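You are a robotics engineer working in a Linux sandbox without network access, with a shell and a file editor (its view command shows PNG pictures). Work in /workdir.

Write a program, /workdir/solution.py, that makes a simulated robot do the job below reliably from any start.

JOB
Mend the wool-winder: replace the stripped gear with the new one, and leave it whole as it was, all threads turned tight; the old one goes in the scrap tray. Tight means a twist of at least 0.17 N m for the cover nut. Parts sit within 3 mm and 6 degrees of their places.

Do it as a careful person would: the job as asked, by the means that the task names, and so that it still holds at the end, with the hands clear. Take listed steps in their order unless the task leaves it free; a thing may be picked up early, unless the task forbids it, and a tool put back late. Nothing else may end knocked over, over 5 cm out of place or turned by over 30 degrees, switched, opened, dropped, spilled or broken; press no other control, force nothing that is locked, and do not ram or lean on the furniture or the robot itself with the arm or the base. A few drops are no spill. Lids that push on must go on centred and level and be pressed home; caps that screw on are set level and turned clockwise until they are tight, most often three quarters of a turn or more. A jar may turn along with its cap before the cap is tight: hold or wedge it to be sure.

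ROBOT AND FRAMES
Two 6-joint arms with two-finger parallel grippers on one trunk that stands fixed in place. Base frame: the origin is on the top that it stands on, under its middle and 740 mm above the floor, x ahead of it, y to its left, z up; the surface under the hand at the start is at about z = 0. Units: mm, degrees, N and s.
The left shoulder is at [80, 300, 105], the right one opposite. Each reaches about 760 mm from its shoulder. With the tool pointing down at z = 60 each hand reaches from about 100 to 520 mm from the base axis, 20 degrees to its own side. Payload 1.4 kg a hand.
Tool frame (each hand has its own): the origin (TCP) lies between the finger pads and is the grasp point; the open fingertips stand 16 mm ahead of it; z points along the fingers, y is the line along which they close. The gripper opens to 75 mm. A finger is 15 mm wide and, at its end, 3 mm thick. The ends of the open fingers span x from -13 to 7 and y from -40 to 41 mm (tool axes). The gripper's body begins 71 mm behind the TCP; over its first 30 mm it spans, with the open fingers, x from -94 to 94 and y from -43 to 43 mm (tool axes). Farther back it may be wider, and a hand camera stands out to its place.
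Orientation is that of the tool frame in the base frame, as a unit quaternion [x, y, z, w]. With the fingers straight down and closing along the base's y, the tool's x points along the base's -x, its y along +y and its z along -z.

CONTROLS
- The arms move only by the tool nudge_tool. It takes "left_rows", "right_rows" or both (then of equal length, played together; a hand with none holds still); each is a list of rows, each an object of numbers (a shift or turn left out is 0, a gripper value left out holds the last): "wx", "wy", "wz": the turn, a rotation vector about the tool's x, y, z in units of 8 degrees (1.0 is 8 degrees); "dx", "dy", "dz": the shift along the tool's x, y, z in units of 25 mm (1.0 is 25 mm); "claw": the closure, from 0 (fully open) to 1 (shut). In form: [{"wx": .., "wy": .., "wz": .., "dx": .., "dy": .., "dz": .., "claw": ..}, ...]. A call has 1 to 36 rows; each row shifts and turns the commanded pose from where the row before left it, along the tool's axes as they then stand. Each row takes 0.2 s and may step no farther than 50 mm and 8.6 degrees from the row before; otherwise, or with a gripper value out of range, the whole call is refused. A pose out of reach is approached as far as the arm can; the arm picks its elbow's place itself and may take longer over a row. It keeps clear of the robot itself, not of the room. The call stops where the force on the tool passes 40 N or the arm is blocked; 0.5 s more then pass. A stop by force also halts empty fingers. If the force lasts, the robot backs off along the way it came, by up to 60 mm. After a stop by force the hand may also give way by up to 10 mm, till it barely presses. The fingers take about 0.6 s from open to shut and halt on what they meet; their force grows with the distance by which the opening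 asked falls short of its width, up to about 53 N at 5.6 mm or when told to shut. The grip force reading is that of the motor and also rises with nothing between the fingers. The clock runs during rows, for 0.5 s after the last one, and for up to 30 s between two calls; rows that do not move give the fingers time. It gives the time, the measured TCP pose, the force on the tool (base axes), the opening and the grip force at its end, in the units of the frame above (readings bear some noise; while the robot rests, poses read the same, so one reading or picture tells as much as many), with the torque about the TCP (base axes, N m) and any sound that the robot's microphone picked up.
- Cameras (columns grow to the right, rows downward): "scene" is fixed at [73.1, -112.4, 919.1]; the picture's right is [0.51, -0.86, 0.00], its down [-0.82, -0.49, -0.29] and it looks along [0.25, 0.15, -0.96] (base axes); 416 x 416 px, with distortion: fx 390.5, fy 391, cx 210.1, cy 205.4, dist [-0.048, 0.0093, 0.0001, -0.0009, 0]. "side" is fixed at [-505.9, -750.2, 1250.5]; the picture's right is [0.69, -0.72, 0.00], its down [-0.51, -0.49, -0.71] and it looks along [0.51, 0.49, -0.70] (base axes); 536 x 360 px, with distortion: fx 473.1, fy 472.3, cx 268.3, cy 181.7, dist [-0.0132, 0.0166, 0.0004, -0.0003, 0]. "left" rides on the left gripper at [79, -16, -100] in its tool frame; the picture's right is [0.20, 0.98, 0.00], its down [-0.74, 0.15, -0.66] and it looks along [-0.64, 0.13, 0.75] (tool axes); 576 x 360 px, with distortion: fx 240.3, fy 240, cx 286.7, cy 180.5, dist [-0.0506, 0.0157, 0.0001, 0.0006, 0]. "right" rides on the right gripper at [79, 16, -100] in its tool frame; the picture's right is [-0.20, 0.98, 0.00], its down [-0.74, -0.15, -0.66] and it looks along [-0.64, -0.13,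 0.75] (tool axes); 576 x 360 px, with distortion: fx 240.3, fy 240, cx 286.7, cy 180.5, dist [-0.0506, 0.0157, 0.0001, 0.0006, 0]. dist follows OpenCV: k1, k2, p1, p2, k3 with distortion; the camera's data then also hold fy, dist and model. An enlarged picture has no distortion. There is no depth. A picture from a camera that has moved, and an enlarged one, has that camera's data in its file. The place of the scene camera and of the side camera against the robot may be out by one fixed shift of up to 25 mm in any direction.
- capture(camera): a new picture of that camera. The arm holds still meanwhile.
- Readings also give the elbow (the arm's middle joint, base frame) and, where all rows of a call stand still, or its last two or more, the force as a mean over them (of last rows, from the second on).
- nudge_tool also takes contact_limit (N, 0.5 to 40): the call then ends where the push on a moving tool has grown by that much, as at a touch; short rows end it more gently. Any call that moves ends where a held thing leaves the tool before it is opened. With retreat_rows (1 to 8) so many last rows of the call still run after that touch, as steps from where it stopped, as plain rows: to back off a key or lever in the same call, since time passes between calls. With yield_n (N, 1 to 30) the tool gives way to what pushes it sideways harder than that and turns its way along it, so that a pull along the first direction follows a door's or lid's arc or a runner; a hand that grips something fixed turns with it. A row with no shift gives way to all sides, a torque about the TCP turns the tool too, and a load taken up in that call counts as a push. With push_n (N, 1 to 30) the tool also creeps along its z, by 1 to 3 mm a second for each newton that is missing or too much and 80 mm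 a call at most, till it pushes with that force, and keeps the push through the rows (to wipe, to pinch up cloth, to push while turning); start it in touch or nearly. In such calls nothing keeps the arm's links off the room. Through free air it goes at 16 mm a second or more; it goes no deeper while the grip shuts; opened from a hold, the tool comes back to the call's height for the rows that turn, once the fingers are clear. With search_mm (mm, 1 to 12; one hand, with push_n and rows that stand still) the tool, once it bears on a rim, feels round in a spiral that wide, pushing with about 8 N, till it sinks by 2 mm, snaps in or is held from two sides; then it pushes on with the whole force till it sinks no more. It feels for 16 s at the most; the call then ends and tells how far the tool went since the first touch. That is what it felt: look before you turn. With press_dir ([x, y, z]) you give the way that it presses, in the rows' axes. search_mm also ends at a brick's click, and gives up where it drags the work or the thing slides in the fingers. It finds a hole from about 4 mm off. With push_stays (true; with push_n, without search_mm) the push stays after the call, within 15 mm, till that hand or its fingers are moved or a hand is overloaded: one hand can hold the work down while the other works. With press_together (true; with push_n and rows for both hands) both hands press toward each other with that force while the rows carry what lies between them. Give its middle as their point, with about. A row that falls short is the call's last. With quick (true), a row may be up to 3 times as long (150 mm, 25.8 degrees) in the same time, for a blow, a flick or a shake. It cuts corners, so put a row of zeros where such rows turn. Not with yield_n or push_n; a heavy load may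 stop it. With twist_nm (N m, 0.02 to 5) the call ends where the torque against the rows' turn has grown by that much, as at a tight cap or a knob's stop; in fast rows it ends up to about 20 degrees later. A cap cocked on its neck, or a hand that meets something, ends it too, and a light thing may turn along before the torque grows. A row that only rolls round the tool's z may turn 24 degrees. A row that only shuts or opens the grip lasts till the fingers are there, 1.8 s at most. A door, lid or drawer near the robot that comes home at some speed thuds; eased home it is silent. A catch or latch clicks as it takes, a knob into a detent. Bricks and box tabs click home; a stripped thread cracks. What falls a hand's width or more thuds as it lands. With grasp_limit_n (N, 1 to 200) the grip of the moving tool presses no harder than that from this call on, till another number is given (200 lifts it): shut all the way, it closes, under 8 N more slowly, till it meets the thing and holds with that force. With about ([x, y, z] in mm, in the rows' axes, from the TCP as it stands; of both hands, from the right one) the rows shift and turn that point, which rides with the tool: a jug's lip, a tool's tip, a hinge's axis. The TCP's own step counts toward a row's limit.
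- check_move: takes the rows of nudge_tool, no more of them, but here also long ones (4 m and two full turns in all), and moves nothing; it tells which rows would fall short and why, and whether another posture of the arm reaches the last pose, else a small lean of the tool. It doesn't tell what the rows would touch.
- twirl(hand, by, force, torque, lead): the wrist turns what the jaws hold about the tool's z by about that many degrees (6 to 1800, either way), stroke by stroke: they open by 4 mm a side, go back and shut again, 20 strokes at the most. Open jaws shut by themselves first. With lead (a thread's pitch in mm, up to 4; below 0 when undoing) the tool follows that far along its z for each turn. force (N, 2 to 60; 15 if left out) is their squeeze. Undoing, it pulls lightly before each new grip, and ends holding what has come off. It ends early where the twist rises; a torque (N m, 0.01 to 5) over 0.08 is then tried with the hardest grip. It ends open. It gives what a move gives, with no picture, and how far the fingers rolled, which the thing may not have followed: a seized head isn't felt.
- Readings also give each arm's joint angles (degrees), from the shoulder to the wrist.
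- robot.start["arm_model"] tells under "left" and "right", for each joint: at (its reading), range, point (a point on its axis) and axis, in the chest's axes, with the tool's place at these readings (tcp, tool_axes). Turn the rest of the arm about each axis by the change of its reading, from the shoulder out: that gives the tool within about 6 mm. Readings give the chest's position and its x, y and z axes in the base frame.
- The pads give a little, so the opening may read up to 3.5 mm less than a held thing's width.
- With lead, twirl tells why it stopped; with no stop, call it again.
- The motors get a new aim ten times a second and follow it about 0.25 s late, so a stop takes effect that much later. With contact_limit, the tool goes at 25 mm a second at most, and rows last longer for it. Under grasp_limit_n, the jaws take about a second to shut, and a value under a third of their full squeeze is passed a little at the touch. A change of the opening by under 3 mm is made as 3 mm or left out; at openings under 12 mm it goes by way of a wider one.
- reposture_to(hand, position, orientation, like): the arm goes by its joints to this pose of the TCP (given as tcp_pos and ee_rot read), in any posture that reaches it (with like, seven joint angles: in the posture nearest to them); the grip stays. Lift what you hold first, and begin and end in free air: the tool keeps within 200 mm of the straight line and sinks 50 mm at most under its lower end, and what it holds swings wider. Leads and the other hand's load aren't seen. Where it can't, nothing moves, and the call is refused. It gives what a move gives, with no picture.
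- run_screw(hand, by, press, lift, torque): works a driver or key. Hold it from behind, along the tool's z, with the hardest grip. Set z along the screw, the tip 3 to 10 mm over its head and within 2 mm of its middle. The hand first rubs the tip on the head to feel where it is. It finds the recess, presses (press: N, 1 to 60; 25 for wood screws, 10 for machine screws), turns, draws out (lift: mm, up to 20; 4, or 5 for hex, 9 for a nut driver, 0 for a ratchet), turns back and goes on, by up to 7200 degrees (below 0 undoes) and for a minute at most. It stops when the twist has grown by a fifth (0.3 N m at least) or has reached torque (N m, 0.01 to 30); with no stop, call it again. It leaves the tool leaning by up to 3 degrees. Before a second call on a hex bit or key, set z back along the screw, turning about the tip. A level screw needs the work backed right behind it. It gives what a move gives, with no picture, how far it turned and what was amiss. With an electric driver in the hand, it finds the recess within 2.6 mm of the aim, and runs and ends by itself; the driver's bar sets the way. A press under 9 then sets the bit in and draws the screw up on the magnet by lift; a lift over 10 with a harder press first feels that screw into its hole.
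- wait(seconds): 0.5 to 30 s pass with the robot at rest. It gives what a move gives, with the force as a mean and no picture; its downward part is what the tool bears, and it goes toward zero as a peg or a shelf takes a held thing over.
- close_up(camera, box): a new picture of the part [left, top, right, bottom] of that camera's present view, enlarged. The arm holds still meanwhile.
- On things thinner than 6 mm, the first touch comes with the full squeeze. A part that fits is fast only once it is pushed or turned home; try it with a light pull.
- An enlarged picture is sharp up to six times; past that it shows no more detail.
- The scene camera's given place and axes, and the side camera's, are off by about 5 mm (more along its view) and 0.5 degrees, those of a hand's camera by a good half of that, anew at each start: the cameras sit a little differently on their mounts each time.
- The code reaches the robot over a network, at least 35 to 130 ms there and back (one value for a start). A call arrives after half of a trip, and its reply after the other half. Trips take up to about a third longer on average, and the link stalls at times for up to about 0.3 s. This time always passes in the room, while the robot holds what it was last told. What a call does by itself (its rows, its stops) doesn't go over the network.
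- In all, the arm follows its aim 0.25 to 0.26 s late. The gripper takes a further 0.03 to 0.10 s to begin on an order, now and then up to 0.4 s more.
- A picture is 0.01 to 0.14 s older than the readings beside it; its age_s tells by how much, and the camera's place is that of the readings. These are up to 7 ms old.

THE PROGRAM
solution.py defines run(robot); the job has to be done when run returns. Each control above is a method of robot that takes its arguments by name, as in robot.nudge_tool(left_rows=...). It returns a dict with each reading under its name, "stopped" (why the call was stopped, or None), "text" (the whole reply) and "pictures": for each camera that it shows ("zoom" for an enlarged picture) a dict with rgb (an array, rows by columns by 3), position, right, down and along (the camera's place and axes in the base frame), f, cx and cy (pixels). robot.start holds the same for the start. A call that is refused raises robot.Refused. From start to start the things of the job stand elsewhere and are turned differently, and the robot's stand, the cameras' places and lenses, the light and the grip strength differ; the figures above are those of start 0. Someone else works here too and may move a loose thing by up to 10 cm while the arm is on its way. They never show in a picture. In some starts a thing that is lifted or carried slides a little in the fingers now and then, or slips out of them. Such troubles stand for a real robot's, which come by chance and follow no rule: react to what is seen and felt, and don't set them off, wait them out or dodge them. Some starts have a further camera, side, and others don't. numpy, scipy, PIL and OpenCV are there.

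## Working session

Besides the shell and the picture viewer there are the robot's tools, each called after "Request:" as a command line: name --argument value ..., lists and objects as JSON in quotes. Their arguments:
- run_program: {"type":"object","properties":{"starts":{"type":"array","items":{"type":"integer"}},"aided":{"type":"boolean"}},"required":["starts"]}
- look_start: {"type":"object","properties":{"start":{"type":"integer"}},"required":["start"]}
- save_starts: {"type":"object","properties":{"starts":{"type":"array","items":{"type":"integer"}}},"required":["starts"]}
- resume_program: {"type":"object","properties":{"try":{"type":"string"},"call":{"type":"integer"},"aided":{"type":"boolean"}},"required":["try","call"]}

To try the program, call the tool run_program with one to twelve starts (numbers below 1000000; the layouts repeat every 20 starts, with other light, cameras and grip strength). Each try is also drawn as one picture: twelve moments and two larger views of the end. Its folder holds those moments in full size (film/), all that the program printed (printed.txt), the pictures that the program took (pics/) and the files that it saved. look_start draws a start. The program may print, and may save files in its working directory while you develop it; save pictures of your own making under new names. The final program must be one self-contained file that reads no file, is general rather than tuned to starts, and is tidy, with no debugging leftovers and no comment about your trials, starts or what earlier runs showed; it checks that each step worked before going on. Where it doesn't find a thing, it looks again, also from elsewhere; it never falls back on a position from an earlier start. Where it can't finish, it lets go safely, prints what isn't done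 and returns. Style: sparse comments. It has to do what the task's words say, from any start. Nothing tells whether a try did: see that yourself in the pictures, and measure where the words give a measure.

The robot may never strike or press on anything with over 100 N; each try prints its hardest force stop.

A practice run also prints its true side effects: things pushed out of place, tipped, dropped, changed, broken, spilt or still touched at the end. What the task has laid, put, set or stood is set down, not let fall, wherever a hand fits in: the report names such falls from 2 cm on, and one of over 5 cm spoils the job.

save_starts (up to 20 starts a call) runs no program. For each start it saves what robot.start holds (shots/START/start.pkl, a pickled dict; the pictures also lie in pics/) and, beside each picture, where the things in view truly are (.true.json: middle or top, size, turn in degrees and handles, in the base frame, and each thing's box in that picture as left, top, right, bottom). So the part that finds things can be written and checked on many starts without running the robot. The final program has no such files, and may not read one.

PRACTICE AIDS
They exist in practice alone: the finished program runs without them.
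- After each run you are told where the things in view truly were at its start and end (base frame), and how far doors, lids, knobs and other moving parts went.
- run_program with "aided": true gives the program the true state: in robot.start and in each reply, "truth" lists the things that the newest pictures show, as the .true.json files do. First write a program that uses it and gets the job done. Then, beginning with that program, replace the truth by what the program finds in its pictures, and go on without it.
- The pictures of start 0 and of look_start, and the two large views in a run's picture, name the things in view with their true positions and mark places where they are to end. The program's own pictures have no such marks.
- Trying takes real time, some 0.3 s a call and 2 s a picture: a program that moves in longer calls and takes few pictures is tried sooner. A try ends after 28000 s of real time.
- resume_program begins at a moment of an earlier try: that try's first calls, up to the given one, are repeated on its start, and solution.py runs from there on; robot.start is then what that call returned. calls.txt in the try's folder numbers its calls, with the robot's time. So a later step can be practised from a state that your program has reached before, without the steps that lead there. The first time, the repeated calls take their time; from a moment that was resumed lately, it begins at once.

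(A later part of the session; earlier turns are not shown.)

```bash
cd /workdir && cat src/a_head.py src/e_arm.py src/h_seeking.py
```

```text
from functools import lru_cache
from itertools import product

import cv2
import numpy as np
from scipy.spatial import ConvexHull
from scipy.spatial.transform import Rotation

inv = np.linalg.inv
norm = np.linalg.norm


# ---------------------------------------------------------------- frames

def frame(p=(0, 0, 0), R=None):
    T = np.eye(4)
    T[:3, 3] = p
    if R is not None:
        T[:3, :3] = R
    return T


def turn(degrees):
    return Rotation.from_rotvec(np.array(degrees, float), degrees=True).as_matrix()


def turn_of(R):
    return Rotation.from_matrix(R[:3, :3]).as_rotvec(degrees=True)


def flat(x, y, z=0.0, yaw=0.0):
    return frame((x, y, z), turn((0, 0, yaw)))


def raised(T, dz):
    return frame((0, 0, dz)) @ T


def backed(T, mm):
    return T @ frame((0, 0, -mm))


def yaw_of(T):
    return float(np.degrees(np.arctan2(T[1, 0] - T[0, 1], T[0, 0] + T[1, 1])))


def tilt_of(T):
    return float(np.degrees(np.arccos(np.clip(T[2, 2], -1, 1))))


def twist(v):
    return frame(v[:3], turn(v[3:]))


def untwist(T):
    return np.r_[T[:3, 3], turn_of(T)]


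def put(T, points):
    return np.asarray(points, float) @ T[:3, :3].T + T[:3, 3]


def wrap(angle, period=360.0):
    return (angle + period / 2) % period - period / 2


def unit(v):
    return v / np.maximum(norm(v, axis=-1, keepdims=True), 1e-9)


def ramp(value, low, high):
    return np.clip((value - low) / (high - low), 0, 1)


# ---------------------------------------------------------------- arms

JOINTS = [0, 1, 3, 4, 5, 6]
STIFFNESS = np.array([375, 375, 375, 22, 15, 15])


def spin(axis, point, degrees):
    R = cv2.Rodrigues(axis * np.radians(degrees))[0]
    return frame(point - R @ point, R)


def downward(p, yaw):
    """The tool pointing down; at yaw 0 it closes along y and its camera is toward -x."""
    return frame(p, turn((0, 0, yaw)) @ np.diag([-1.0, 1, -1]))


def tool_yaw(T):
    return yaw_of(T @ downward((0, 0, 0), 0))


class Chain:
    def __init__(self, model, chest):
        self.axes = unit(np.array(model['axis'], float)[JOINTS])
        self.points = np.array(model['point'], float)[JOINTS] + chest
        self.home, self.limits = np.array(model['at'], float)[JOINTS], np.array(model['range'], float)[JOINTS]
        self.tool = frame(model['tcp'] + chest, Rotation.from_matrix(np.transpose(model['tool_axes'])).as_matrix())

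    def forward(self, q):
        T, axes, points = np.eye(4), [], []
        for axis, point, angle in zip(self.axes, self.points, q - self.home):
            axes.append(T[:3, :3] @ axis)
            points.append(T[:3, :3] @ point + T[:3, 3])
            T = T @ spin(axis, point, angle)
        return T @ self.tool, np.array(axes), np.array(points)

    def solve(self, target, seed=None):
        """The joint angles for a pose, whatever their limits; None if it is out of reach."""
        if seed is None:
            reach = target[:2, 3] - self.points[0, :2]
            azimuth = np.degrees(np.arctan2(reach[1], reach[0]))
            roll = wrap(np.degrees(np.arctan2(-target[0, 1], target[1, 1])) - azimuth)
            seed = self.home + [azimuth * self.axes[0, 2], 0, 10, -10, 0, roll * np.sign(self.axes[5, 2])]
        q = np.array(seed, float)
        for _ in range(25):
            T, axes, points = self.forward(q)
            error = np.r_[target[:3, 3] - T[:3, 3], 150 * cv2.Rodrigues(target[:3, :3] @ T[:3, :3].T)[0][:, 0]]
            if norm(error) < 0.1:
                return q
            J = np.c_[np.cross(axes, T[:3, 3] - points), 150 * axes].T
            step = np.degrees(np.linalg.solve(J.T @ J + 20 * np.eye(6), J.T @ error))
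            q += step * min(1, 25 / np.abs(step).max())
        return None

    def slack(self, q):
        return float(np.minimum(q - self.limits[:, 0], self.limits[:, 1] - q).min())

    def eased(self, T, q):
        """The pose that has these joint angles, with the wrist bent no farther than it can be."""
        excess = q[3] - self.limits[3, 1] + 0.5
        return self.forward(q - excess * np.eye(6)[3])[0] if excess > 0 else T

    def bent(self, read, q, errors):
        """Where the tool is when it reads so. errors: 6 joint offsets, 3 sags, the tilt and height of the foot."""
        _, axes, points = self.forward(q)
        angles = errors[:6].copy()
        angles[1:4] += errors[6:9] * norm((points[5] - points[1:4])[:, :2], axis=1) / 300
        T = frame(points[0] + (0, 0, errors[11]), turn((errors[9], errors[10], 0))) @ frame(-points[0])
        for axis, point, angle in zip(axes, points, angles):
            T = T @ spin(axis, point, angle)
        return T @ read


class Belief:
    """A Kalman filter over both arms' errors, their cameras' seats and the winder's place on the board."""

    ARM = np.array([0.9, 0.6, 0.6, 2.2, 2.0, 2.2, 0.6, 0.6, 0.8, 0.3, 0.7, 2.0])
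    SEAT = np.array([0.25, 0.2, 0.5, 0.3, 0.3, 0.3])
    NOISE = np.array([0.4, 0.4, 0.25, 0.08, 0.08, 0.1])

    def __init__(self):
        self.x = np.zeros(39)
        self.P = np.diag(np.r_[self.ARM, self.SEAT, self.ARM, self.SEAT, 50, 50, 10] ** 2)
        self.play = {}

    def winder(self, x=None):
        x = self.x if x is None else x
        return flat(x[36], x[37], 0, x[38])

    def loosen(self, mm, degrees):
        self.P[36:, 36:] += np.diag([mm, mm, degrees]) ** 2

    def set_winder(self, T):
        self.x[36:] = T[0, 3], T[1, 3], yaw_of(T)
        self.loosen(30, 10)

    def tool(self, arm, read, q, x=None):
        x = self.x if x is None else x
        return frame(self.play.get(arm.name, 0)) @ arm.chain.bent(read, q, x[arm.slot:arm.slot + 12])

    def seat(self, arm, x=None):
        x = self.x if x is None else x
        return twist(x[arm.slot + 12:arm.slot + 18]) @ arm.camera_seat

    def update(self, arm, fit, centre):
        """Take in a sighting of the winder. What stays unexplained counts as play, till the next one."""
        pivot, first = frame(centre), arm.name not in self.play
        self.play[arm.name] = np.zeros(3)

        def miss(x):
            seen = self.tool(arm, arm.read, arm.q, x) @ self.seat(arm, x) @ fit.T
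            return untwist(inv(self.winder(x) @ pivot) @ seen @ pivot)

        joints = np.arange(arm.slot, arm.slot + 6)
        self.P[joints, joints] += 0.015 ** 2
        gap = miss(self.x)
        H = np.array([miss(self.x + 0.01 * e) - gap for e in np.eye(39)]).T / 0.01
        noise = 2 * inv(fit.info) + np.diag(self.NOISE ** 2)
        if not first and gap @ np.linalg.solve(H @ self.P @ H.T + noise, gap) > 40:
            self.loosen(10, 5)
        S = H @ self.P @ H.T + noise
        if gap @ np.linalg.solve(S, gap) > 40:
            S += 10 * noise
        gain = self.P @ H.T @ inv(S)
        self.x -= gain @ gap
        self.P -= gain @ S @ gain.T
        self.play[arm.name] = -self.winder()[:3, :3] @ (self.NOISE ** 2 * np.linalg.solve(noise, miss(self.x)))[:3]
        say('   winder', arm.name, '%.2f' % fit.match, fit.count, gap, 'play', self.play[arm.name], brief(self.winder()))


# ---------------------------------------------------------------- seeking and recovering

class Seeking(Handling):
    """Finding things anew, and putting right what has gone wrong."""

    def __init__(self, robot):
        super().__init__(robot)
        self.scene_shift, self.failed = None, []

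    def scene(self, inward=False):
        """The scene camera's view with the arms swung out, or in, and that camera's pose."""
        for arm in self.arms:
            self.rest(arm, inward)
        view = View(self.robot.capture(camera='scene')['pictures']['scene'])
        return view, view.T if self.scene_shift is None else self.scene_shift @ view.T

    def survey(self, marks, z, yaws, step, scene=None):
        """Where the scene camera shows the marks. If it hardly does, the arms may be in the way."""
        T, score = search(*(scene or self.scene()), marks, z, self.board[:2, 3], (190, 400), yaws, step)
        say('   survey %.2f' % score, brief(T))
        if score < 0.12:
            second, merit = search(*self.scene(True), marks, z, self.board[:2, 3], (190, 400), yaws, step)
            return second if merit > score else T
        return T

    def find_winder(self):
        arm = self.left
        for afresh in (False, True):
            if afresh:
                yaws = yaw_of(self.belief.winder()) + np.arange(-60, 61, 10)
                self.belief.set_winder(self.survey(MARKS['base'], 0, yaws, 12))
            self.make_way_for(arm)
            for T in self.viewpoints(arm, self.belief.winder()[:3, 3], 40, 155, (0, 45, -45))[:2]:
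                self.travel(arm, T)
                if self.sight_winder(arm, afresh):
                    return
        raise Setback('the winder is not to be seen')

    def seen_on_peg(self, part):
        arm, last, seat = self.left, self.pose_of(part), self.belief.winder() @ part.seat
        if norm((last - seat)[:2, 3]) < 40:
            guess = flat(*seat[:3, 3] + (0, 0, 2), yaw_of(seat if part.long else last))
            self.assign(part, 'winder', guess)
            arm.jaws(75)
            for T in self.viewpoints(arm, seat[:3, 3], 10, seat[2, 3] + part.height + 40, (0, 60, -60, 100, -100))[:2]:
                self.travel(arm, T)
                if self.sight_winder(arm) and self.sight(arm, part, (1.5, 1.5, 4, 2, 2, 4)) and self.on_peg(part):
                    return True
        self.assign(part, None, last)
        return False

    def twin_at(self, part, point):
        """Whether another part of the same shape is known to be there."""
        return any(norm((self.middle_of(other) - point)[:2]) < 20 for other in self.parts
                   if other is not part and not other.lost and other.holds == part.holds)

    def candidates(self, part, scene):
        """Points where the scene camera shows something like the part, the likeliest first."""
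        sheet, found = self.sheet(*scene, part, self.board[:3, 3]), []
        turns = attitudes([0], 20, range(0, 180, 10)) if part.long else attitudes((0, 95), 20)
        for x, y in product(range(-480, 481, 80), range(-170, 151, 80)):
            middle = put(self.board, (x, y, 25))
            score, _, spot = match_shape([sheet], part.chunks, turns, middle, (40, 40, 24), 4, BOARD_TOP, 45)[0]
            if not self.twin_at(part, spot) and min(norm(spot[:2] - arm.foot) for arm in self.arms) > 65:
                found.append((score - max(0, norm(spot[:2] - part.T[:2, 3]) - 150) / 700, spot))
        say('   candidates', [('%.2f' % s, p) for s, p in sorted(found, key=lambda item: -item[0])[:4]])
        return [spot for _, spot in sorted(found, key=lambda item: -item[0])[:4]]

    def examine(self, part, point):
        """How well the part's shape shows near a point, seen from three sides, its pose there and the arm used."""
        arm = min(self.arms, key=lambda arm: max(norm(point[:2] - arm.foot), 420))
        self.make_way_for(arm)
        arm.jaws(75)
        sheets = []
        for T in (self.viewpoints(arm, point, 55, 135, (0, 85, -85, 45, -45, 110, -110))
                  + self.viewpoints(arm, point, 120, 135, (40, -40, 0)))[:3]:
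            self.travel(arm, T)
            views = arm.look([] if part.long else [(point, 80 + np.hypot(2 * part.half[1], part.height))], part.long)
            sheets += [self.sheet(view, arm.camera(), part, point) for view in views]
        keep_sheets(self, part, point, sheets)
        if len(sheets) < 2:
            return 0, part.T, arm
        return *self.likeliest(part, self.shapes(part, point, sheets), sheets), arm

    def shapes(self, part, point, sheets):
        """The poses near a point at which the part's shape is best met, and the upright one, with their scores."""
        ground, step = BOARD_TOP * self.on_board(point), part.half[1] / 6
        yaws = yaw_of(part.T) + np.arange(-80, 91, 10) if part.long else [yaw_of(part.T)]
        top = 180 if part in (self.cone, self.old, self.new) else 30 if part.long else 90
        turns, found = attitudes(range(0, top + 1, 30), 30, yaws), []
        middle = np.r_[point[:2], ground + 36]
        rough = match_shape(sheets, part.chunks, turns, middle, (36, 36, 36), step, ground, 60)
        upright = next(item for item in rough if tilt_of(item[1]) < 1)
        for (score, T, spot), steps in zip([upright] + rough, [(0,)] + [(12, 8, 5, 3)] * 4):
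            for degrees in steps:
                turns = [T[:3, :3] @ turn(degrees * np.array(v))
                         for v in product((0, -1, 1), (0, -1, 1), (0, -0.5, 0.5) if part.long else [0])]
                score, T, spot = match_shape(sheets, part.chunks, turns, spot, (9, 9, 9), step / 2, ground, 60)[0]
            found.append((score, T))
        say('   shapes', [('%.2f' % s, brief(T), '%.0f' % tilt_of(T)) for s, T in found])
        return sorted(found, key=lambda item: -item[0])

    def variants(self, part, T):
        """The poses that have much the same outline as T. A wheel that lies upside down is propped by its handle."""
        if part is not self.wheel:
            return [T @ flat(0, 0, 0, yaw) for yaw in part.phases]
        return [P @ flat(0, 0, 0, np.degrees(np.arctan2(-P[2, 1], -P[2, 0])) + yaw)
                for P in (T, T @ part.reversal) if tilt_of(P) < 170
                for yaw in range(0, 360, 20 if tilt_of(P) < 115 else 360)]

    def likeliest(self, part, shapes, sheets):
        """The score and pose that the edges bear out best. A pose at which the part wasn't got counts for less."""
        def alike(A, B):
            return np.abs(put(A - B, [(0, 0, 0), (0, 0, 25)] + [(100, 0, 0)] * int(part.long))).max() < 4

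        def trust_in(T, sheet):
            return Fit([sheet.view], part.model, sheet.back @ T, (2, 2, 2, 3, 3, 4), sheet.screens,
                       (0, 0, part.height / 2), (4, 1.8, 0.8)).trust

        found = []
        for rank, (score, shape) in enumerate(shapes):
            if score > shapes[0][0] - 0.3 and not any(alike(shape, other) for _, other in shapes[:rank]):
                for T in self.variants(part, shape):
                    doubt = 0.05 * (tilt_of(T) > 90) + 0.08 * sum(alike(T, pose) for pose, _ in self.failed)
                    found.append((score, T, np.concatenate([trust_in(T, sheet) for sheet in sheets]), doubt))
        most = max(len(trust) for _, _, trust, _ in found) + 1
        say('   edges', sorted([('%.2f' % (s + (t - 0.3).sum() / most - d), '%.2f' % s, '%.0f' % tilt_of(T), len(t)) for s, T, t, d in found])[::-1][:8])
        return max(found, key=lambda item: item[0] + (item[2] - 0.3).sum() / most - item[3])[:2]

    def find(self, part):
        last, tried = part.T, []
        for inward in (False, True):
            for point in self.candidates(part, self.scene(inward)) + [self.middle_of(part)]:
                if all(norm((point - other)[:2]) > 25 for other in tried):
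                    tried.append(point)
                    score, T, arm = self.examine(part, point)
                    part.T = T @ part.reversal if part in self.nuts and T[:3, 2] @ last[:3, 2] < 0 else T
                    if (score > 0.55 and not self.twin_at(part, self.middle_of(part))
                            and (self.sight(arm, part, (3, 3, 3, 4, 4, 5)) or score > 0.9)):
                        return
                    part.T = last
        raise Setback(f'the {part.name} is nowhere to be seen')

    def tell_ends(self, arm, part):
        """A nut has much the same shape both ways up, but only its lower end has a hole."""
        T = inv(arm.camera()) @ self.pose_of(part)
        facing = unit(inv(T)[:3, 3] - (0, 0, part.height / 2))[2]
        if part in self.nuts and abs(facing) > 0.4:
            view = arm.look([(self.middle_of(part), 40)])[-1]
            centre, rim = (np.median(view.sample(view.project(put(T, ring(radius, part.height * (facing > 0))))[None]))
                           for radius in (1.2, 6.5))
            say('   ends', facing, centre, rim)
            if (centre < 0.7 * rim) == (facing > 0):
                part.T = part.T @ part.reversal

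    def any_grasp(self, part):
        """An arm, a grasp and its width for a part that lies anyhow, as near along its axis as can be; or None."""
        ground = BOARD_TOP * self.on_board(part.T[:3, 3])
        options = [(abs(pitch), part.grasp(yaw, pitch, height), width)
                   for (height, width), yaw, pitch in product(part.holds, part.yaws, range(-135, 136, 5))]
        if part in self.nuts:
            options += [(150, flat(0, 0, part.height / 2, yaw) @ frame(R=turn((side, 0, 0))) @ downward((0, 0, 10), 0),
                         part.height) for yaw, side in product(part.yaws, (-90, 90))]

        def awkwardness(T):
            failures = sum(norm(untwist(inv(T) @ tool)) < 13 for _, tool in self.failed)
            return 0.3 * (180 - tilt_of(T)) + 20 * abs(T[2, 1]) + 25 * failures

        options = [(cost + awkwardness(part.T @ grasp), grasp, width)
                   for cost, grasp, width in options if tilt_of(part.T @ grasp) > 126]
        points, found = [self.obstacles(arm, [part], False) for arm in self.arms], []
        for cost, grasp, width in sorted(options, key=lambda item: item[0]):
            if found and cost > min(item[0] for item in found):
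                break
            T = part.T @ grasp
            hand = put(T, np.vstack([solid.points for solid in hand_solids(round(self.opening(width)))]))
            if hand[:, 2].min() > ground + 1 and self.clearance(part.skin, [grasp], width + 6) > 0.3:
                for arm, around in zip(self.arms, points):
                    ease = self.ease(arm, T, width, around) if norm(T[:2, 3] - arm.foot) > 100 else 0
                    if ease > 0:
                        found.append((cost + 10 * (1 - ease) + 2 * (arm is self.right), arm, grasp, width))
        return min(found, key=lambda item: item[0])[1:] if found else None

    def fetch(self, part):
        """Take up a part as it lies and stand it at a free place. If it lies far off, the leaflet is farther still."""
        self.leeway = np.clip(put(inv(self.board) @ part.T, part.skin)[:, 1].max() + 15 - LEAFLET[0, 1], 0, 60)
        found = self.any_grasp(part)
        if found is None and tilt_of(part.T) < 8:
            return
        if found is None:
            raise Setback(f'the hands have no room at the {part.name}')
        arm, grasp, width = found
        say('   fetch', arm.name, 'pitch %.0f' % (180 - tilt_of(grasp)), brief(part.T @ grasp), width)
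        self.make_way_for(arm)
        self.failed.append((part.T, part.T @ grasp))
        self.seize(arm, part, grasp, width)
        if not self.lift(arm, 20):
            self.let_go(arm, None)
            raise Setback(f'the {part.name} is caught')
        self.failed = []
        if self.sight_held(arm):
            self.tell_ends(arm, part)
        self.set_down(arm, self.parking(arm))
        self.tell_ends(arm, part)
        part.lost = tilt_of(part.T) > 90
        if part.lost:
            raise Setback(f'the {part.name} stands upside down')
        if part is self.cone:
            part.T = flat(*part.T[:3, 3], yaw_of(self.belief.winder()))

    def retrieve(self, part):
        """Find a lost part and, unless it is on its peg or scrapped, fetch it."""
        if not self.seen_on_peg(part):
            self.find(part)
            tell(self, part.name)
            if self.on_peg(part):
                self.assign(part, 'winder')
            elif not (part is self.old and self.in_tray(part)):
                self.fetch(part)
        part.lost = False

    def free_hands(self):
        for arm in self.arms:
            part = arm.held
            if arm.emptied():
                T = self.pose_of(part)
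                self.assign(part, None, flat(*T[:2, 3], BOARD_TOP, yaw_of(T)))
                part.lost, self.blocked = True, []
            arm.relax()
            if arm.held and self.on_peg(part):
                self.let_go(arm, 'winder')
                continue
            if not arm.held and arm.width > 5:
                arm.jaws(min(75, arm.width + 10))
            rise = np.clip(150 - arm.pose()[2, 3], 0, 10 if arm.held else 25)
            arm.go(arm.leaned(raised(arm.pose(), rise)), 3, contact_limit=10)
        for arm in self.arms:
            if arm.held:
                self.make_way_for(arm)
                self.set_down(arm, self.parking(arm))

    def recover(self):
        self.free_hands()
        if self.scene_shift is not None:
            self.find_winder()
        for part in self.parts:
            if part.lost:
                self.retrieve(part)
```

```bash
cd /workdir && cat /tmp/hp.py; echo ------; cat /tmp/hp2.py; echo -----; cat /tmp/dry.sh; echo ----; cat exp/full.py; echo ----; cat exp/e13.py; cat runs/025_start65/printed.txt; grep -n -i "stop" runs/025_start65/calls.txt | head -20; head -5 runs/025_start65/calls.txt
```

```text
import sys
sys.argv=sys.argv[:1]+[]
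exec(open('/workdir/exp/mock.py').read())
for s in map(int,os.environ['S'].split()):
    job=mock_job(s); job.withdraw(); out=[]
    hp=job.hold_poses
    def spy(arm,spots,hands):
        f=hp(arm,spots,hands)
        if f:
            m,room,T,tip=f[0]; G=put(job.belief.winder(),skin_of(BASE[1:3],2)); G=G[G[:,2]>24]
            out.append('n%d merit %.2f room %.0f lean %.0f x%.0f guide %.0f'%(len(f),m,room,180-tilt_of(T),put(inv(job.belief.winder())@T,tip)[0],job.clearance(G,[T],0,most=40)))
        else: out.append('NONE')
        return f
    job.hold_poses=spy
    for what,step,*things in job.plan()[1:3]:
        try: step(*things)
        except Setback as e: out.append(str(e))
    print(s,out,job.robot.notes[:2]); sys.stdout.flush()
------
import sys
sys.argv=sys.argv[:1]+[]
exec(open('/workdir/exp/mock.py').read())
class Done(Exception): pass
for s in map(int,os.environ['S'].split()):
    job=mock_job(s); job.withdraw(); out=[]
    P=job.plan(); P[1][1](*P[1][2:])
    hp=job.hold_poses
    def spy(arm,spots,hands):
        for spot in eval(os.environ['SP']):
            f=[x for x in hp(arm,[spot],hands) if x[1]>24]
            if f:
                m,room,T,tip=f[0]; Z=(inv(job.belief.winder())@T)[:3,2]
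                out.append('n%3d m%.2f r%2.0f l%2.0f from%4.0f y%4.1f'%(len(f),m,room,180-tilt_of(T),np.degrees(np.arctan2(-Z[1],-Z[0])),T[2,1]))
            else: out.append('NONE'.ljust(33))
        raise Done
    job.hold_poses=spy
    try: P[2][1](*P[2][2:])
    except Done: pass
    print('%2d'%s,'%4.0f'%yaw_of(job.belief.winder()),' | '.join(out)); sys.stdout.flush()
-----
cd /workdir; export OMP_NUM_THREADS=1; python3 exp/mock.py $1 > /tmp/m1.txt 2>&1 & python3 exp/mock.py $2 > /tmp/m2.txt 2>&1; wait; cat /tmp/m1.txt /tmp/m2.txt | cut -c1-200
----

def run(robot):
    job = Job(Logged(robot))
    job.work(job.plan())
----


# practice only: many holds on the nut, to learn when the fingertip catches
def run(robot):
    job = Job(Logged(robot)); t0 = time.time(); steps = job.plan()
    rng = np.random.default_rng(int(np.asarray(robot.start['pictures']['left']['rgb']).sum()))
    for s in steps[:2]:
        if not job.attempt(s[1], s[2:], job.recover, 3): return
    job.rest(job.left); arm = job.right; arm.jaws(0, 20)
    def truth(): return [t['centre'][:2] + [t['yaw']] for t in job.robot.last['truth'] if 'base' in t['name']]
    def trial():
        W = job.belief.winder(); points = job.obstacles(arm)
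        for _ in range(200):
            lean, roll, swing = rng.choice([40, 50, 50]), rng.choice([100, 100, 100, 75, -100, -100, -75, -50, -50]), rng.choice([-20, 0, 20])
            off = rng.uniform(-5, 5, 2); spot = put(W, (76 + off[0], off[1], 62.4))
            R = turn((0, 0, arm.azimuth(spot) + swing)) @ turn((0, -lean, 0)) @ downward(spot, roll - swing)[:3, :3]
            tip = np.r_[np.clip(-30 * R[2, :2], (-4, -2.5), (5, 2.5)), 16]; T = frame(spot - R @ tip, R)
            if job.clearance(points[points[:, 2] > 66], [raised(T, -4), raised(T, 10), raised(T, 30)], 0) > 8 and min(arm.slack(T, 0), arm.slack(raised(T, 30), 0)) > 6: break
        job.travel(arm, raised(T, 25)); job.sight_winder(arm)
        T = job.belief.winder() @ inv(W) @ T
        arm.go(raised(T, 6)); arm.settle(raised(T, 6), 0.8)
        h = arm.lower(T, 7)
        if abs(h) > 5: arm.go(raised(T, 25)); raise Setback('missed')
        T = arm.pose(); at = put(inv(job.belief.winder()) @ T, tip) - (76, 0, 62.4)
        for force in (12, 24): arm.bear(T, -force, tip)
        sank = (arm.pose() - T)[2, 3]
        arm.nudge([{'dz': 0.0}] * 15)
        arm.relax(); start = arm.pose(); log = []
        def up():
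            arm.go(frame(arm.pose()[:3, 3] + (0, 0, 8), start[:3, :3]) @ flat(0, 0, 2), 2)
            return (arm.pose() - start)[2, 3]
        def free():
            rises = [up(), up()]; log.append('%.1f,%.1f' % tuple(rises))
            return rises[1] - rises[0] > 3 and rises[1] > 5
        moves = {'roll+': lambda P: P[:3, 2] * 15, 'roll-': lambda P: P[:3, 2] * -15, 'yaw+': lambda P: (0, 0, 12), 'yaw-': lambda P: (0, 0, -12),
                 'upright': lambda P: unit(np.cross(P[:3, 2], (0, 0, -1))) * 12, 'flatter': lambda P: unit(np.cross(P[:3, 2], (0, 0, -1))) * -12}
        order = list(rng.permutation(list(moves))) * 3
        while not free() and order:
            k = order.pop(0); P = arm.pose(); c = frame(put(P, tip)); log.append(k); g = 1 + 0.5 * (len(order) < 12)
            arm.go(raised(c @ frame(R=turn(g * np.array(moves[k](P)))) @ inv(c) @ P, 7) @ flat(0, 0, 2), 2)
        say('TRIAL lean %d roll %d swing %d' % (lean, roll, swing), 'dir', T[2, :2], 'off', off, 'at', at, 'sank %.1f' % sank, 'STUCK' * (len(log) > 1), *log, truth())
        if not order: raise KeyError
        arm.go(raised(start, 30))
    while time.time() - t0 < 42 * 60:
        try: job.attempt(trial, tries=1)
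        except KeyError: break
print = lambda *a, _p=print, **k: _p(*a, **k) if 'file' in k else None
checkpoint = lambda *a: None
Setback: the hand was stopped on its way
Setback: the hand was stopped on its way
Setback: the hand was stopped on its way
Setback: the hand was stopped on its way
1 1.0 s nudge_tool
2 1.8 s nudge_tool
3 4.8 s nudge_tool
4 8.0 s nudge_tool
5 8.0 s capture
```

```bash
cd /workdir && sed -n '100,215p' runs/025_start65/calls.txt | awk '{printf "%s:%s:%s  ", $1,$2,$4} END{print ""}'; ls runs/025_start65/ runs/025_start65/pics | head -80 | tr '\n' ' '; cat exp/harness.py | head -80
```

```text
100:152.6:nudge_tool  101:153.6:nudge_tool  102:159.3:nudge_tool  103:161.3:nudge_tool  104:161.3:capture  105:161.4:close_up  106:161.5:close_up  107:161.6:close_up  108:163.7:nudge_tool  109:165.9:nudge_tool  110:166.0:capture  111:166.1:close_up  112:166.2:close_up  113:166.2:close_up  114:168.1:nudge_tool  115:171.6:check_move  116:176.5:nudge_tool  117:177.3:nudge_tool  118:179.9:nudge_tool  119:180.9:nudge_tool  120:186.6:nudge_tool  121:188.6:nudge_tool  122:188.7:capture  123:188.8:close_up  124:188.9:close_up  125:189.0:close_up  126:191.0:nudge_tool  127:193.2:nudge_tool  128:193.3:capture  129:193.4:close_up  130:193.5:close_up  131:193.6:close_up  132:195.4:nudge_tool  133:198.9:check_move  134:203.8:nudge_tool  135:204.5:nudge_tool  136:207.2:nudge_tool  137:208.2:nudge_tool  138:213.8:nudge_tool  139:215.8:nudge_tool  140:215.9:capture  141:216.0:close_up  142:216.1:close_up  143:216.2:close_up  144:218.2:nudge_tool  145:220.4:nudge_tool  146:220.5:capture  147:220.6:close_up  148:220.7:close_up  149:220.7:close_up  150:222.5:nudge_tool  151:226.0:check_move  152:230.8:nudge_tool  153:231.6:nudge_tool  154:234.2:nudge_tool  155:235.2:nudge_tool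  156:240.9:nudge_tool  157:243.0:nudge_tool  158:243.1:capture  159:243.1:close_up  160:243.2:close_up  161:243.3:close_up  162:245.3:nudge_tool  163:247.6:nudge_tool  164:247.6:capture  165:247.7:close_up  166:247.8:close_up  167:247.9:close_up  168:249.7:nudge_tool  169:253.2:check_move  170:258.5:nudge_tool  171:258.5:capture  172:258.6:close_up  173:258.7:close_up  174:258.8:close_up  175:260.9:nudge_tool  176:261.0:capture  177:261.1:close_up  178:261.2:close_up  179:261.3:close_up  180:263.3:nudge_tool  181:264.1:nudge_tool  182:264.9:nudge_tool  183:265.6:nudge_tool  184:266.4:nudge_tool  185:269.4:nudge_tool  186:272.3:nudge_tool  187:275.5:nudge_tool  188:278.9:nudge_tool  189:282.3:nudge_tool  190:283.1:nudge_tool  191:284.1:nudge_tool  192:284.2:capture  193:284.3:close_up  194:284.4:close_up  195:284.5:close_up  196:286.6:nudge_tool  197:289.4:nudge_tool  198:290.1:nudge_tool  199:291.0:nudge_tool  200:291.7:nudge_tool  201:292.5:nudge_tool  202:294.1:nudge_tool  203:295.3:nudge_tool  204:296.5:nudge_tool  205:297.6:nudge_tool  206:298.8:nudge_tool  207:300.0:nudge_tool  208:301.2:nudge_tool  209:303.0:nudge_tool  210:310.8:nudge_tool  211:311.6:nudge_tool  212:313.2:nudge_tool  213:315.1:nudge_tool  214:320.4:nudge_tool  215:320.5:close_up  
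runs/025_start65/: calls.txt film film.png pics printed.txt solution.py  runs/025_start65/pics: 000_left.json 000_left.png 000_right.json 000_right.png 000_scene.json 000_scene.png 000_side.json 000_side.png 006_scene.json 006_scene.png 008_left.json 008_left.png 009_zoom.json 009_zoom.png 010_zoom.json 010_zoom.png 013_right.json 013_right.png 014_zoom.json 014_zoom.png 015_zoom.json 015_zoom.png 019_left.json 019_left.png 020_zoom.json 020_zoom.png 021_zoom.json 021_zoom.png 022_zoom.json 022_zoom.png 024_left.json 024_left.png 025_zoom.json 025_zoom.png 026_zoom.json 026_zoom.png 027_zoom.json 027_zoom.png 030_left.json 030_left.png 031_zoom.json 031_zoom.png 032_zoom.json 032_zoom.png 036_right.json 036_right.png 037_zoom.json 037_zoom.png 038_zoom.json 038_zoom.png 039_zoom.json 039_zoom.png 042_right.json 042_right.png 043_zoom.json 043_zoom.png 044_zoom.json 044_zoom.png 045_zoom.json 045_zoom.png 051_left.json 051_left.png 052_zoom.json 052_zoom.png 053_zoom.json 053_zoom.png 054_zoom.json 054_zoom.png 060_right.json 060_right.png 061_zoom.json 
# ================= development harness (not part of the final program)
import pickle, time, sys, os, types
np.set_printoptions(precision=2, suppress=True, linewidth=200)
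OUT = open('dev.txt', 'a') if not globals().get('OFFLINE') else sys.stdout
def say(*a, skip=False):
    if not skip: print(*a, file=OUT); OUT.flush()
class Logged:
    def __init__(s, robot, n=0):
        s.r, s.n, s.log, s.truth, s.start, s.Refused, s.t = robot, n, [], {}, robot.start, robot.Refused, 0
        s.keep('start', {}, robot.start, 0)
    def keep(s, name, kw, rep, dt):
        for t in rep.get('truth') or []: s.truth[t['name']] = t
        r = dict(rep); s.t = r.get('time_s', s.t)
        r['pictures'] = {c: {k: v for k, v in p.items() if k != 'rgb'} for c, p in (rep.get('pictures') or {}).items()}
        with open('log.pkl', 'ab') as f: pickle.dump(dict(n=s.n, name=name, kw=kw, rep=r, dt=dt), f)
        s.last = rep
    def __getattr__(s, name):
        def call(**kw):
            t = time.time(); rep = getattr(s.r, name)(**kw); s.n += 1
            s.keep(name, kw, rep, time.time() - t)
            if name == 'nudge_tool' and 'out of reach' in rep['text']: say('      [%d] %s' % (s.n, rep['text'][rep['text'].find('out of reach') + 47:][:200].split(chr(10))[0]))
            if rep.get('stopped') or rep.get('heard'): say('      [%d] %s heard=%s' % (s.n, (rep.get('stopped') or '')[:110], rep.get('heard')))
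            return rep
        return call
def _register():
    m = types.ModuleType('sol_dev'); sys.modules['sol_dev'] = m
    for k, v in list(globals().items()):
        if isinstance(v, type) and v.__module__ in (__name__, 'sol_dev', 'builtins') and k[0].isupper() and v.__name__ == k:
            v.__module__ = 'sol_dev'; setattr(m, k, v)
def checkpoint(job, tag=''):
    _register()
    class P(pickle.Pickler):
        def persistent_id(s, o): return 'robot' if isinstance(o, Logged) else None
    with open('ck_%04d.pkl' % job.robot.n, 'wb') as f: P(f).dump(job)
    say('== checkpoint', job.robot.n, tag, 't=%.0f' % job.robot.t)
def restore(run, n, robot):
    _register()
    class U(pickle.Unpickler):
        def persistent_load(s, p): return robot
    return U(open('/workdir/runs/%s/ck_%04d.pkl' % (run, n), 'rb')).load()
def tell(job, *names, cam='left'):
    r = job.robot.capture(camera=cam)
    for t in r.get('truth') or []:
        if any(n in t['name'] for n in names): say('      truth', t['name'], t.get('centre'), t['yaw'], t.get('tilt'), t.get('foot_top_z'))
def brief(T): return '(%.1f %.1f %.1f yaw %.1f tilt %.1f)' % (*T[:3, 3], yaw_of(T @ downward((0, 0, 0), 0)) if T[2, 2] < 0 else yaw_of(T), min(tilt_of(T), 180 - tilt_of(T)))
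def record(arm, aim):
    with open('stiff.pkl', 'ab') as f: pickle.dump((arm.name, arm.reading_for(aim, arm.q)[1], arm.q, arm.force, arm.torque), f)
def resumed(robot, run, n):
    job = restore(run, n, Logged(robot, n))
    start = pickle.load(open('/workdir/shots/%d/start.pkl' % (int(run.split('start')[1].split('_')[0]) % 20), 'rb'))
    fresh = Job(types.SimpleNamespace(start=start))
    for a, b in [(job, fresh), *zip(job.arms, fresh.arms), *zip(job.parts, fresh.parts)]:
        for k, v in vars(b).items():
            if not hasattr(a, k): setattr(a, k, v)
    return job
def keep_sheets(job, part, point, sheets):
    if globals().get('OFFLINE'): return
    checkpoint(job, 'sheets %s %s' % (part.name, point))
    with open('sheets.pkl', 'ab') as f:
        pickle.dump(dict(n=job.robot.n, index=job.parts.index(part), point=point, cameras=[inv(s.back) for s in sheets]), f)
def keep_fit(job, arm, part, fit):
    if globals().get('OFFLINE'): return
    with open('fits.pkl', 'ab') as f:
        pickle.dump(dict(n=job.robot.n, name=part.name, holder=getattr(part.holder, 'name', part.holder), T=fit.T, guess=inv(arm.camera()) @ job.pose_of(part), views=len(fit.probes), camera=arm.camera(),
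             tools=[(a.pose(), a.width) for a in job.arms], poses=[job.pose_of(p) for p in job.parts], index=job.parts.index(part), match=fit.match,
             dots=[(p.view.project(put(fit.T, p.rows[:, :3])), p.weigh(fit.T, 0.3)[1]) for p in fit.probes]), f)
```

```bash
cd /workdir && export OMP_NUM_THREADS=1; (S="0 1 2 3 4 5 6 7 8 9" SP="[(47,0,NUT_FOOT),(76,0,NUT_FOOT+18)]" python3 /tmp/hp2.py > /tmp/o1.txt 2>&1 &  S="10 11 12 13 14 15 16 17 18 19" SP="[(47,0,NUT_FOOT),(76,0,NUT_FOOT+18)]" python3 /tmp/hp2.py > /tmp/o2.txt 2>&1; wait; cat /tmp/o1.txt /tmp/o2.txt)
```

```text
 0  -67 NONE                              | n 21 m0.72 r29 l40 from -21 y 0.4
 1 -125 n  2 m0.32 r25 l60 from  71 y 0.3 | n 59 m0.80 r32 l40 from  12 y-0.6
 2 -100 NONE                              | n 20 m0.70 r34 l50 from -24 y-0.8
 3  -87 NONE                              | n 14 m0.60 r28 l50 from   0 y-0.7
 4  -68 NONE                              | n 24 m0.78 r28 l30 from  -4 y 0.4
 5  -73 NONE                              | n 24 m0.76 r33 l40 from  -9 y 0.4
 6  -54 NONE                              | n 12 m0.63 r29 l50 from -39 y 0.5
 7  -87 NONE                              | n 27 m0.86 r30 l30 from   2 y 0.5
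 8  -75 NONE                              | n 15 m0.66 r32 l50 from -34 y 0.5
 9  -89 NONE                              | n 17 m0.70 r31 l50 from -28 y-0.8
10  -58 NONE                              | n 20 m0.74 r30 l40 from -10 y 0.4
11 -124 n  4 m0.35 r25 l60 from  68 y-0.2 | n 59 m0.80 r31 l40 from   9 y-0.6
12  -90 NONE                              | n 17 m0.68 r33 l50 from -14 y-0.8
13  -92 NONE                              | n 21 m0.78 r30 l40 from   2 y-0.6
14 -130 NONE                              | n 31 m0.78 r29 l40 from   8 y-0.6
15  -79 NONE                              | n 13 m0.68 r31 l50 from -16 y-0.8
16  -67 NONE                              | n 12 m0.64 r29 l50 from -42 y 0.5
17 -102 NONE                              | n 22 m0.76 r29 l40 from   1 y-0.6
18 -117 NONE                              | n 33 m0.71 r28 l40 from -23 y-0.6
19  -93 NONE                              | n 15 m0.60 r33 l60 from -44 y 0.9
```

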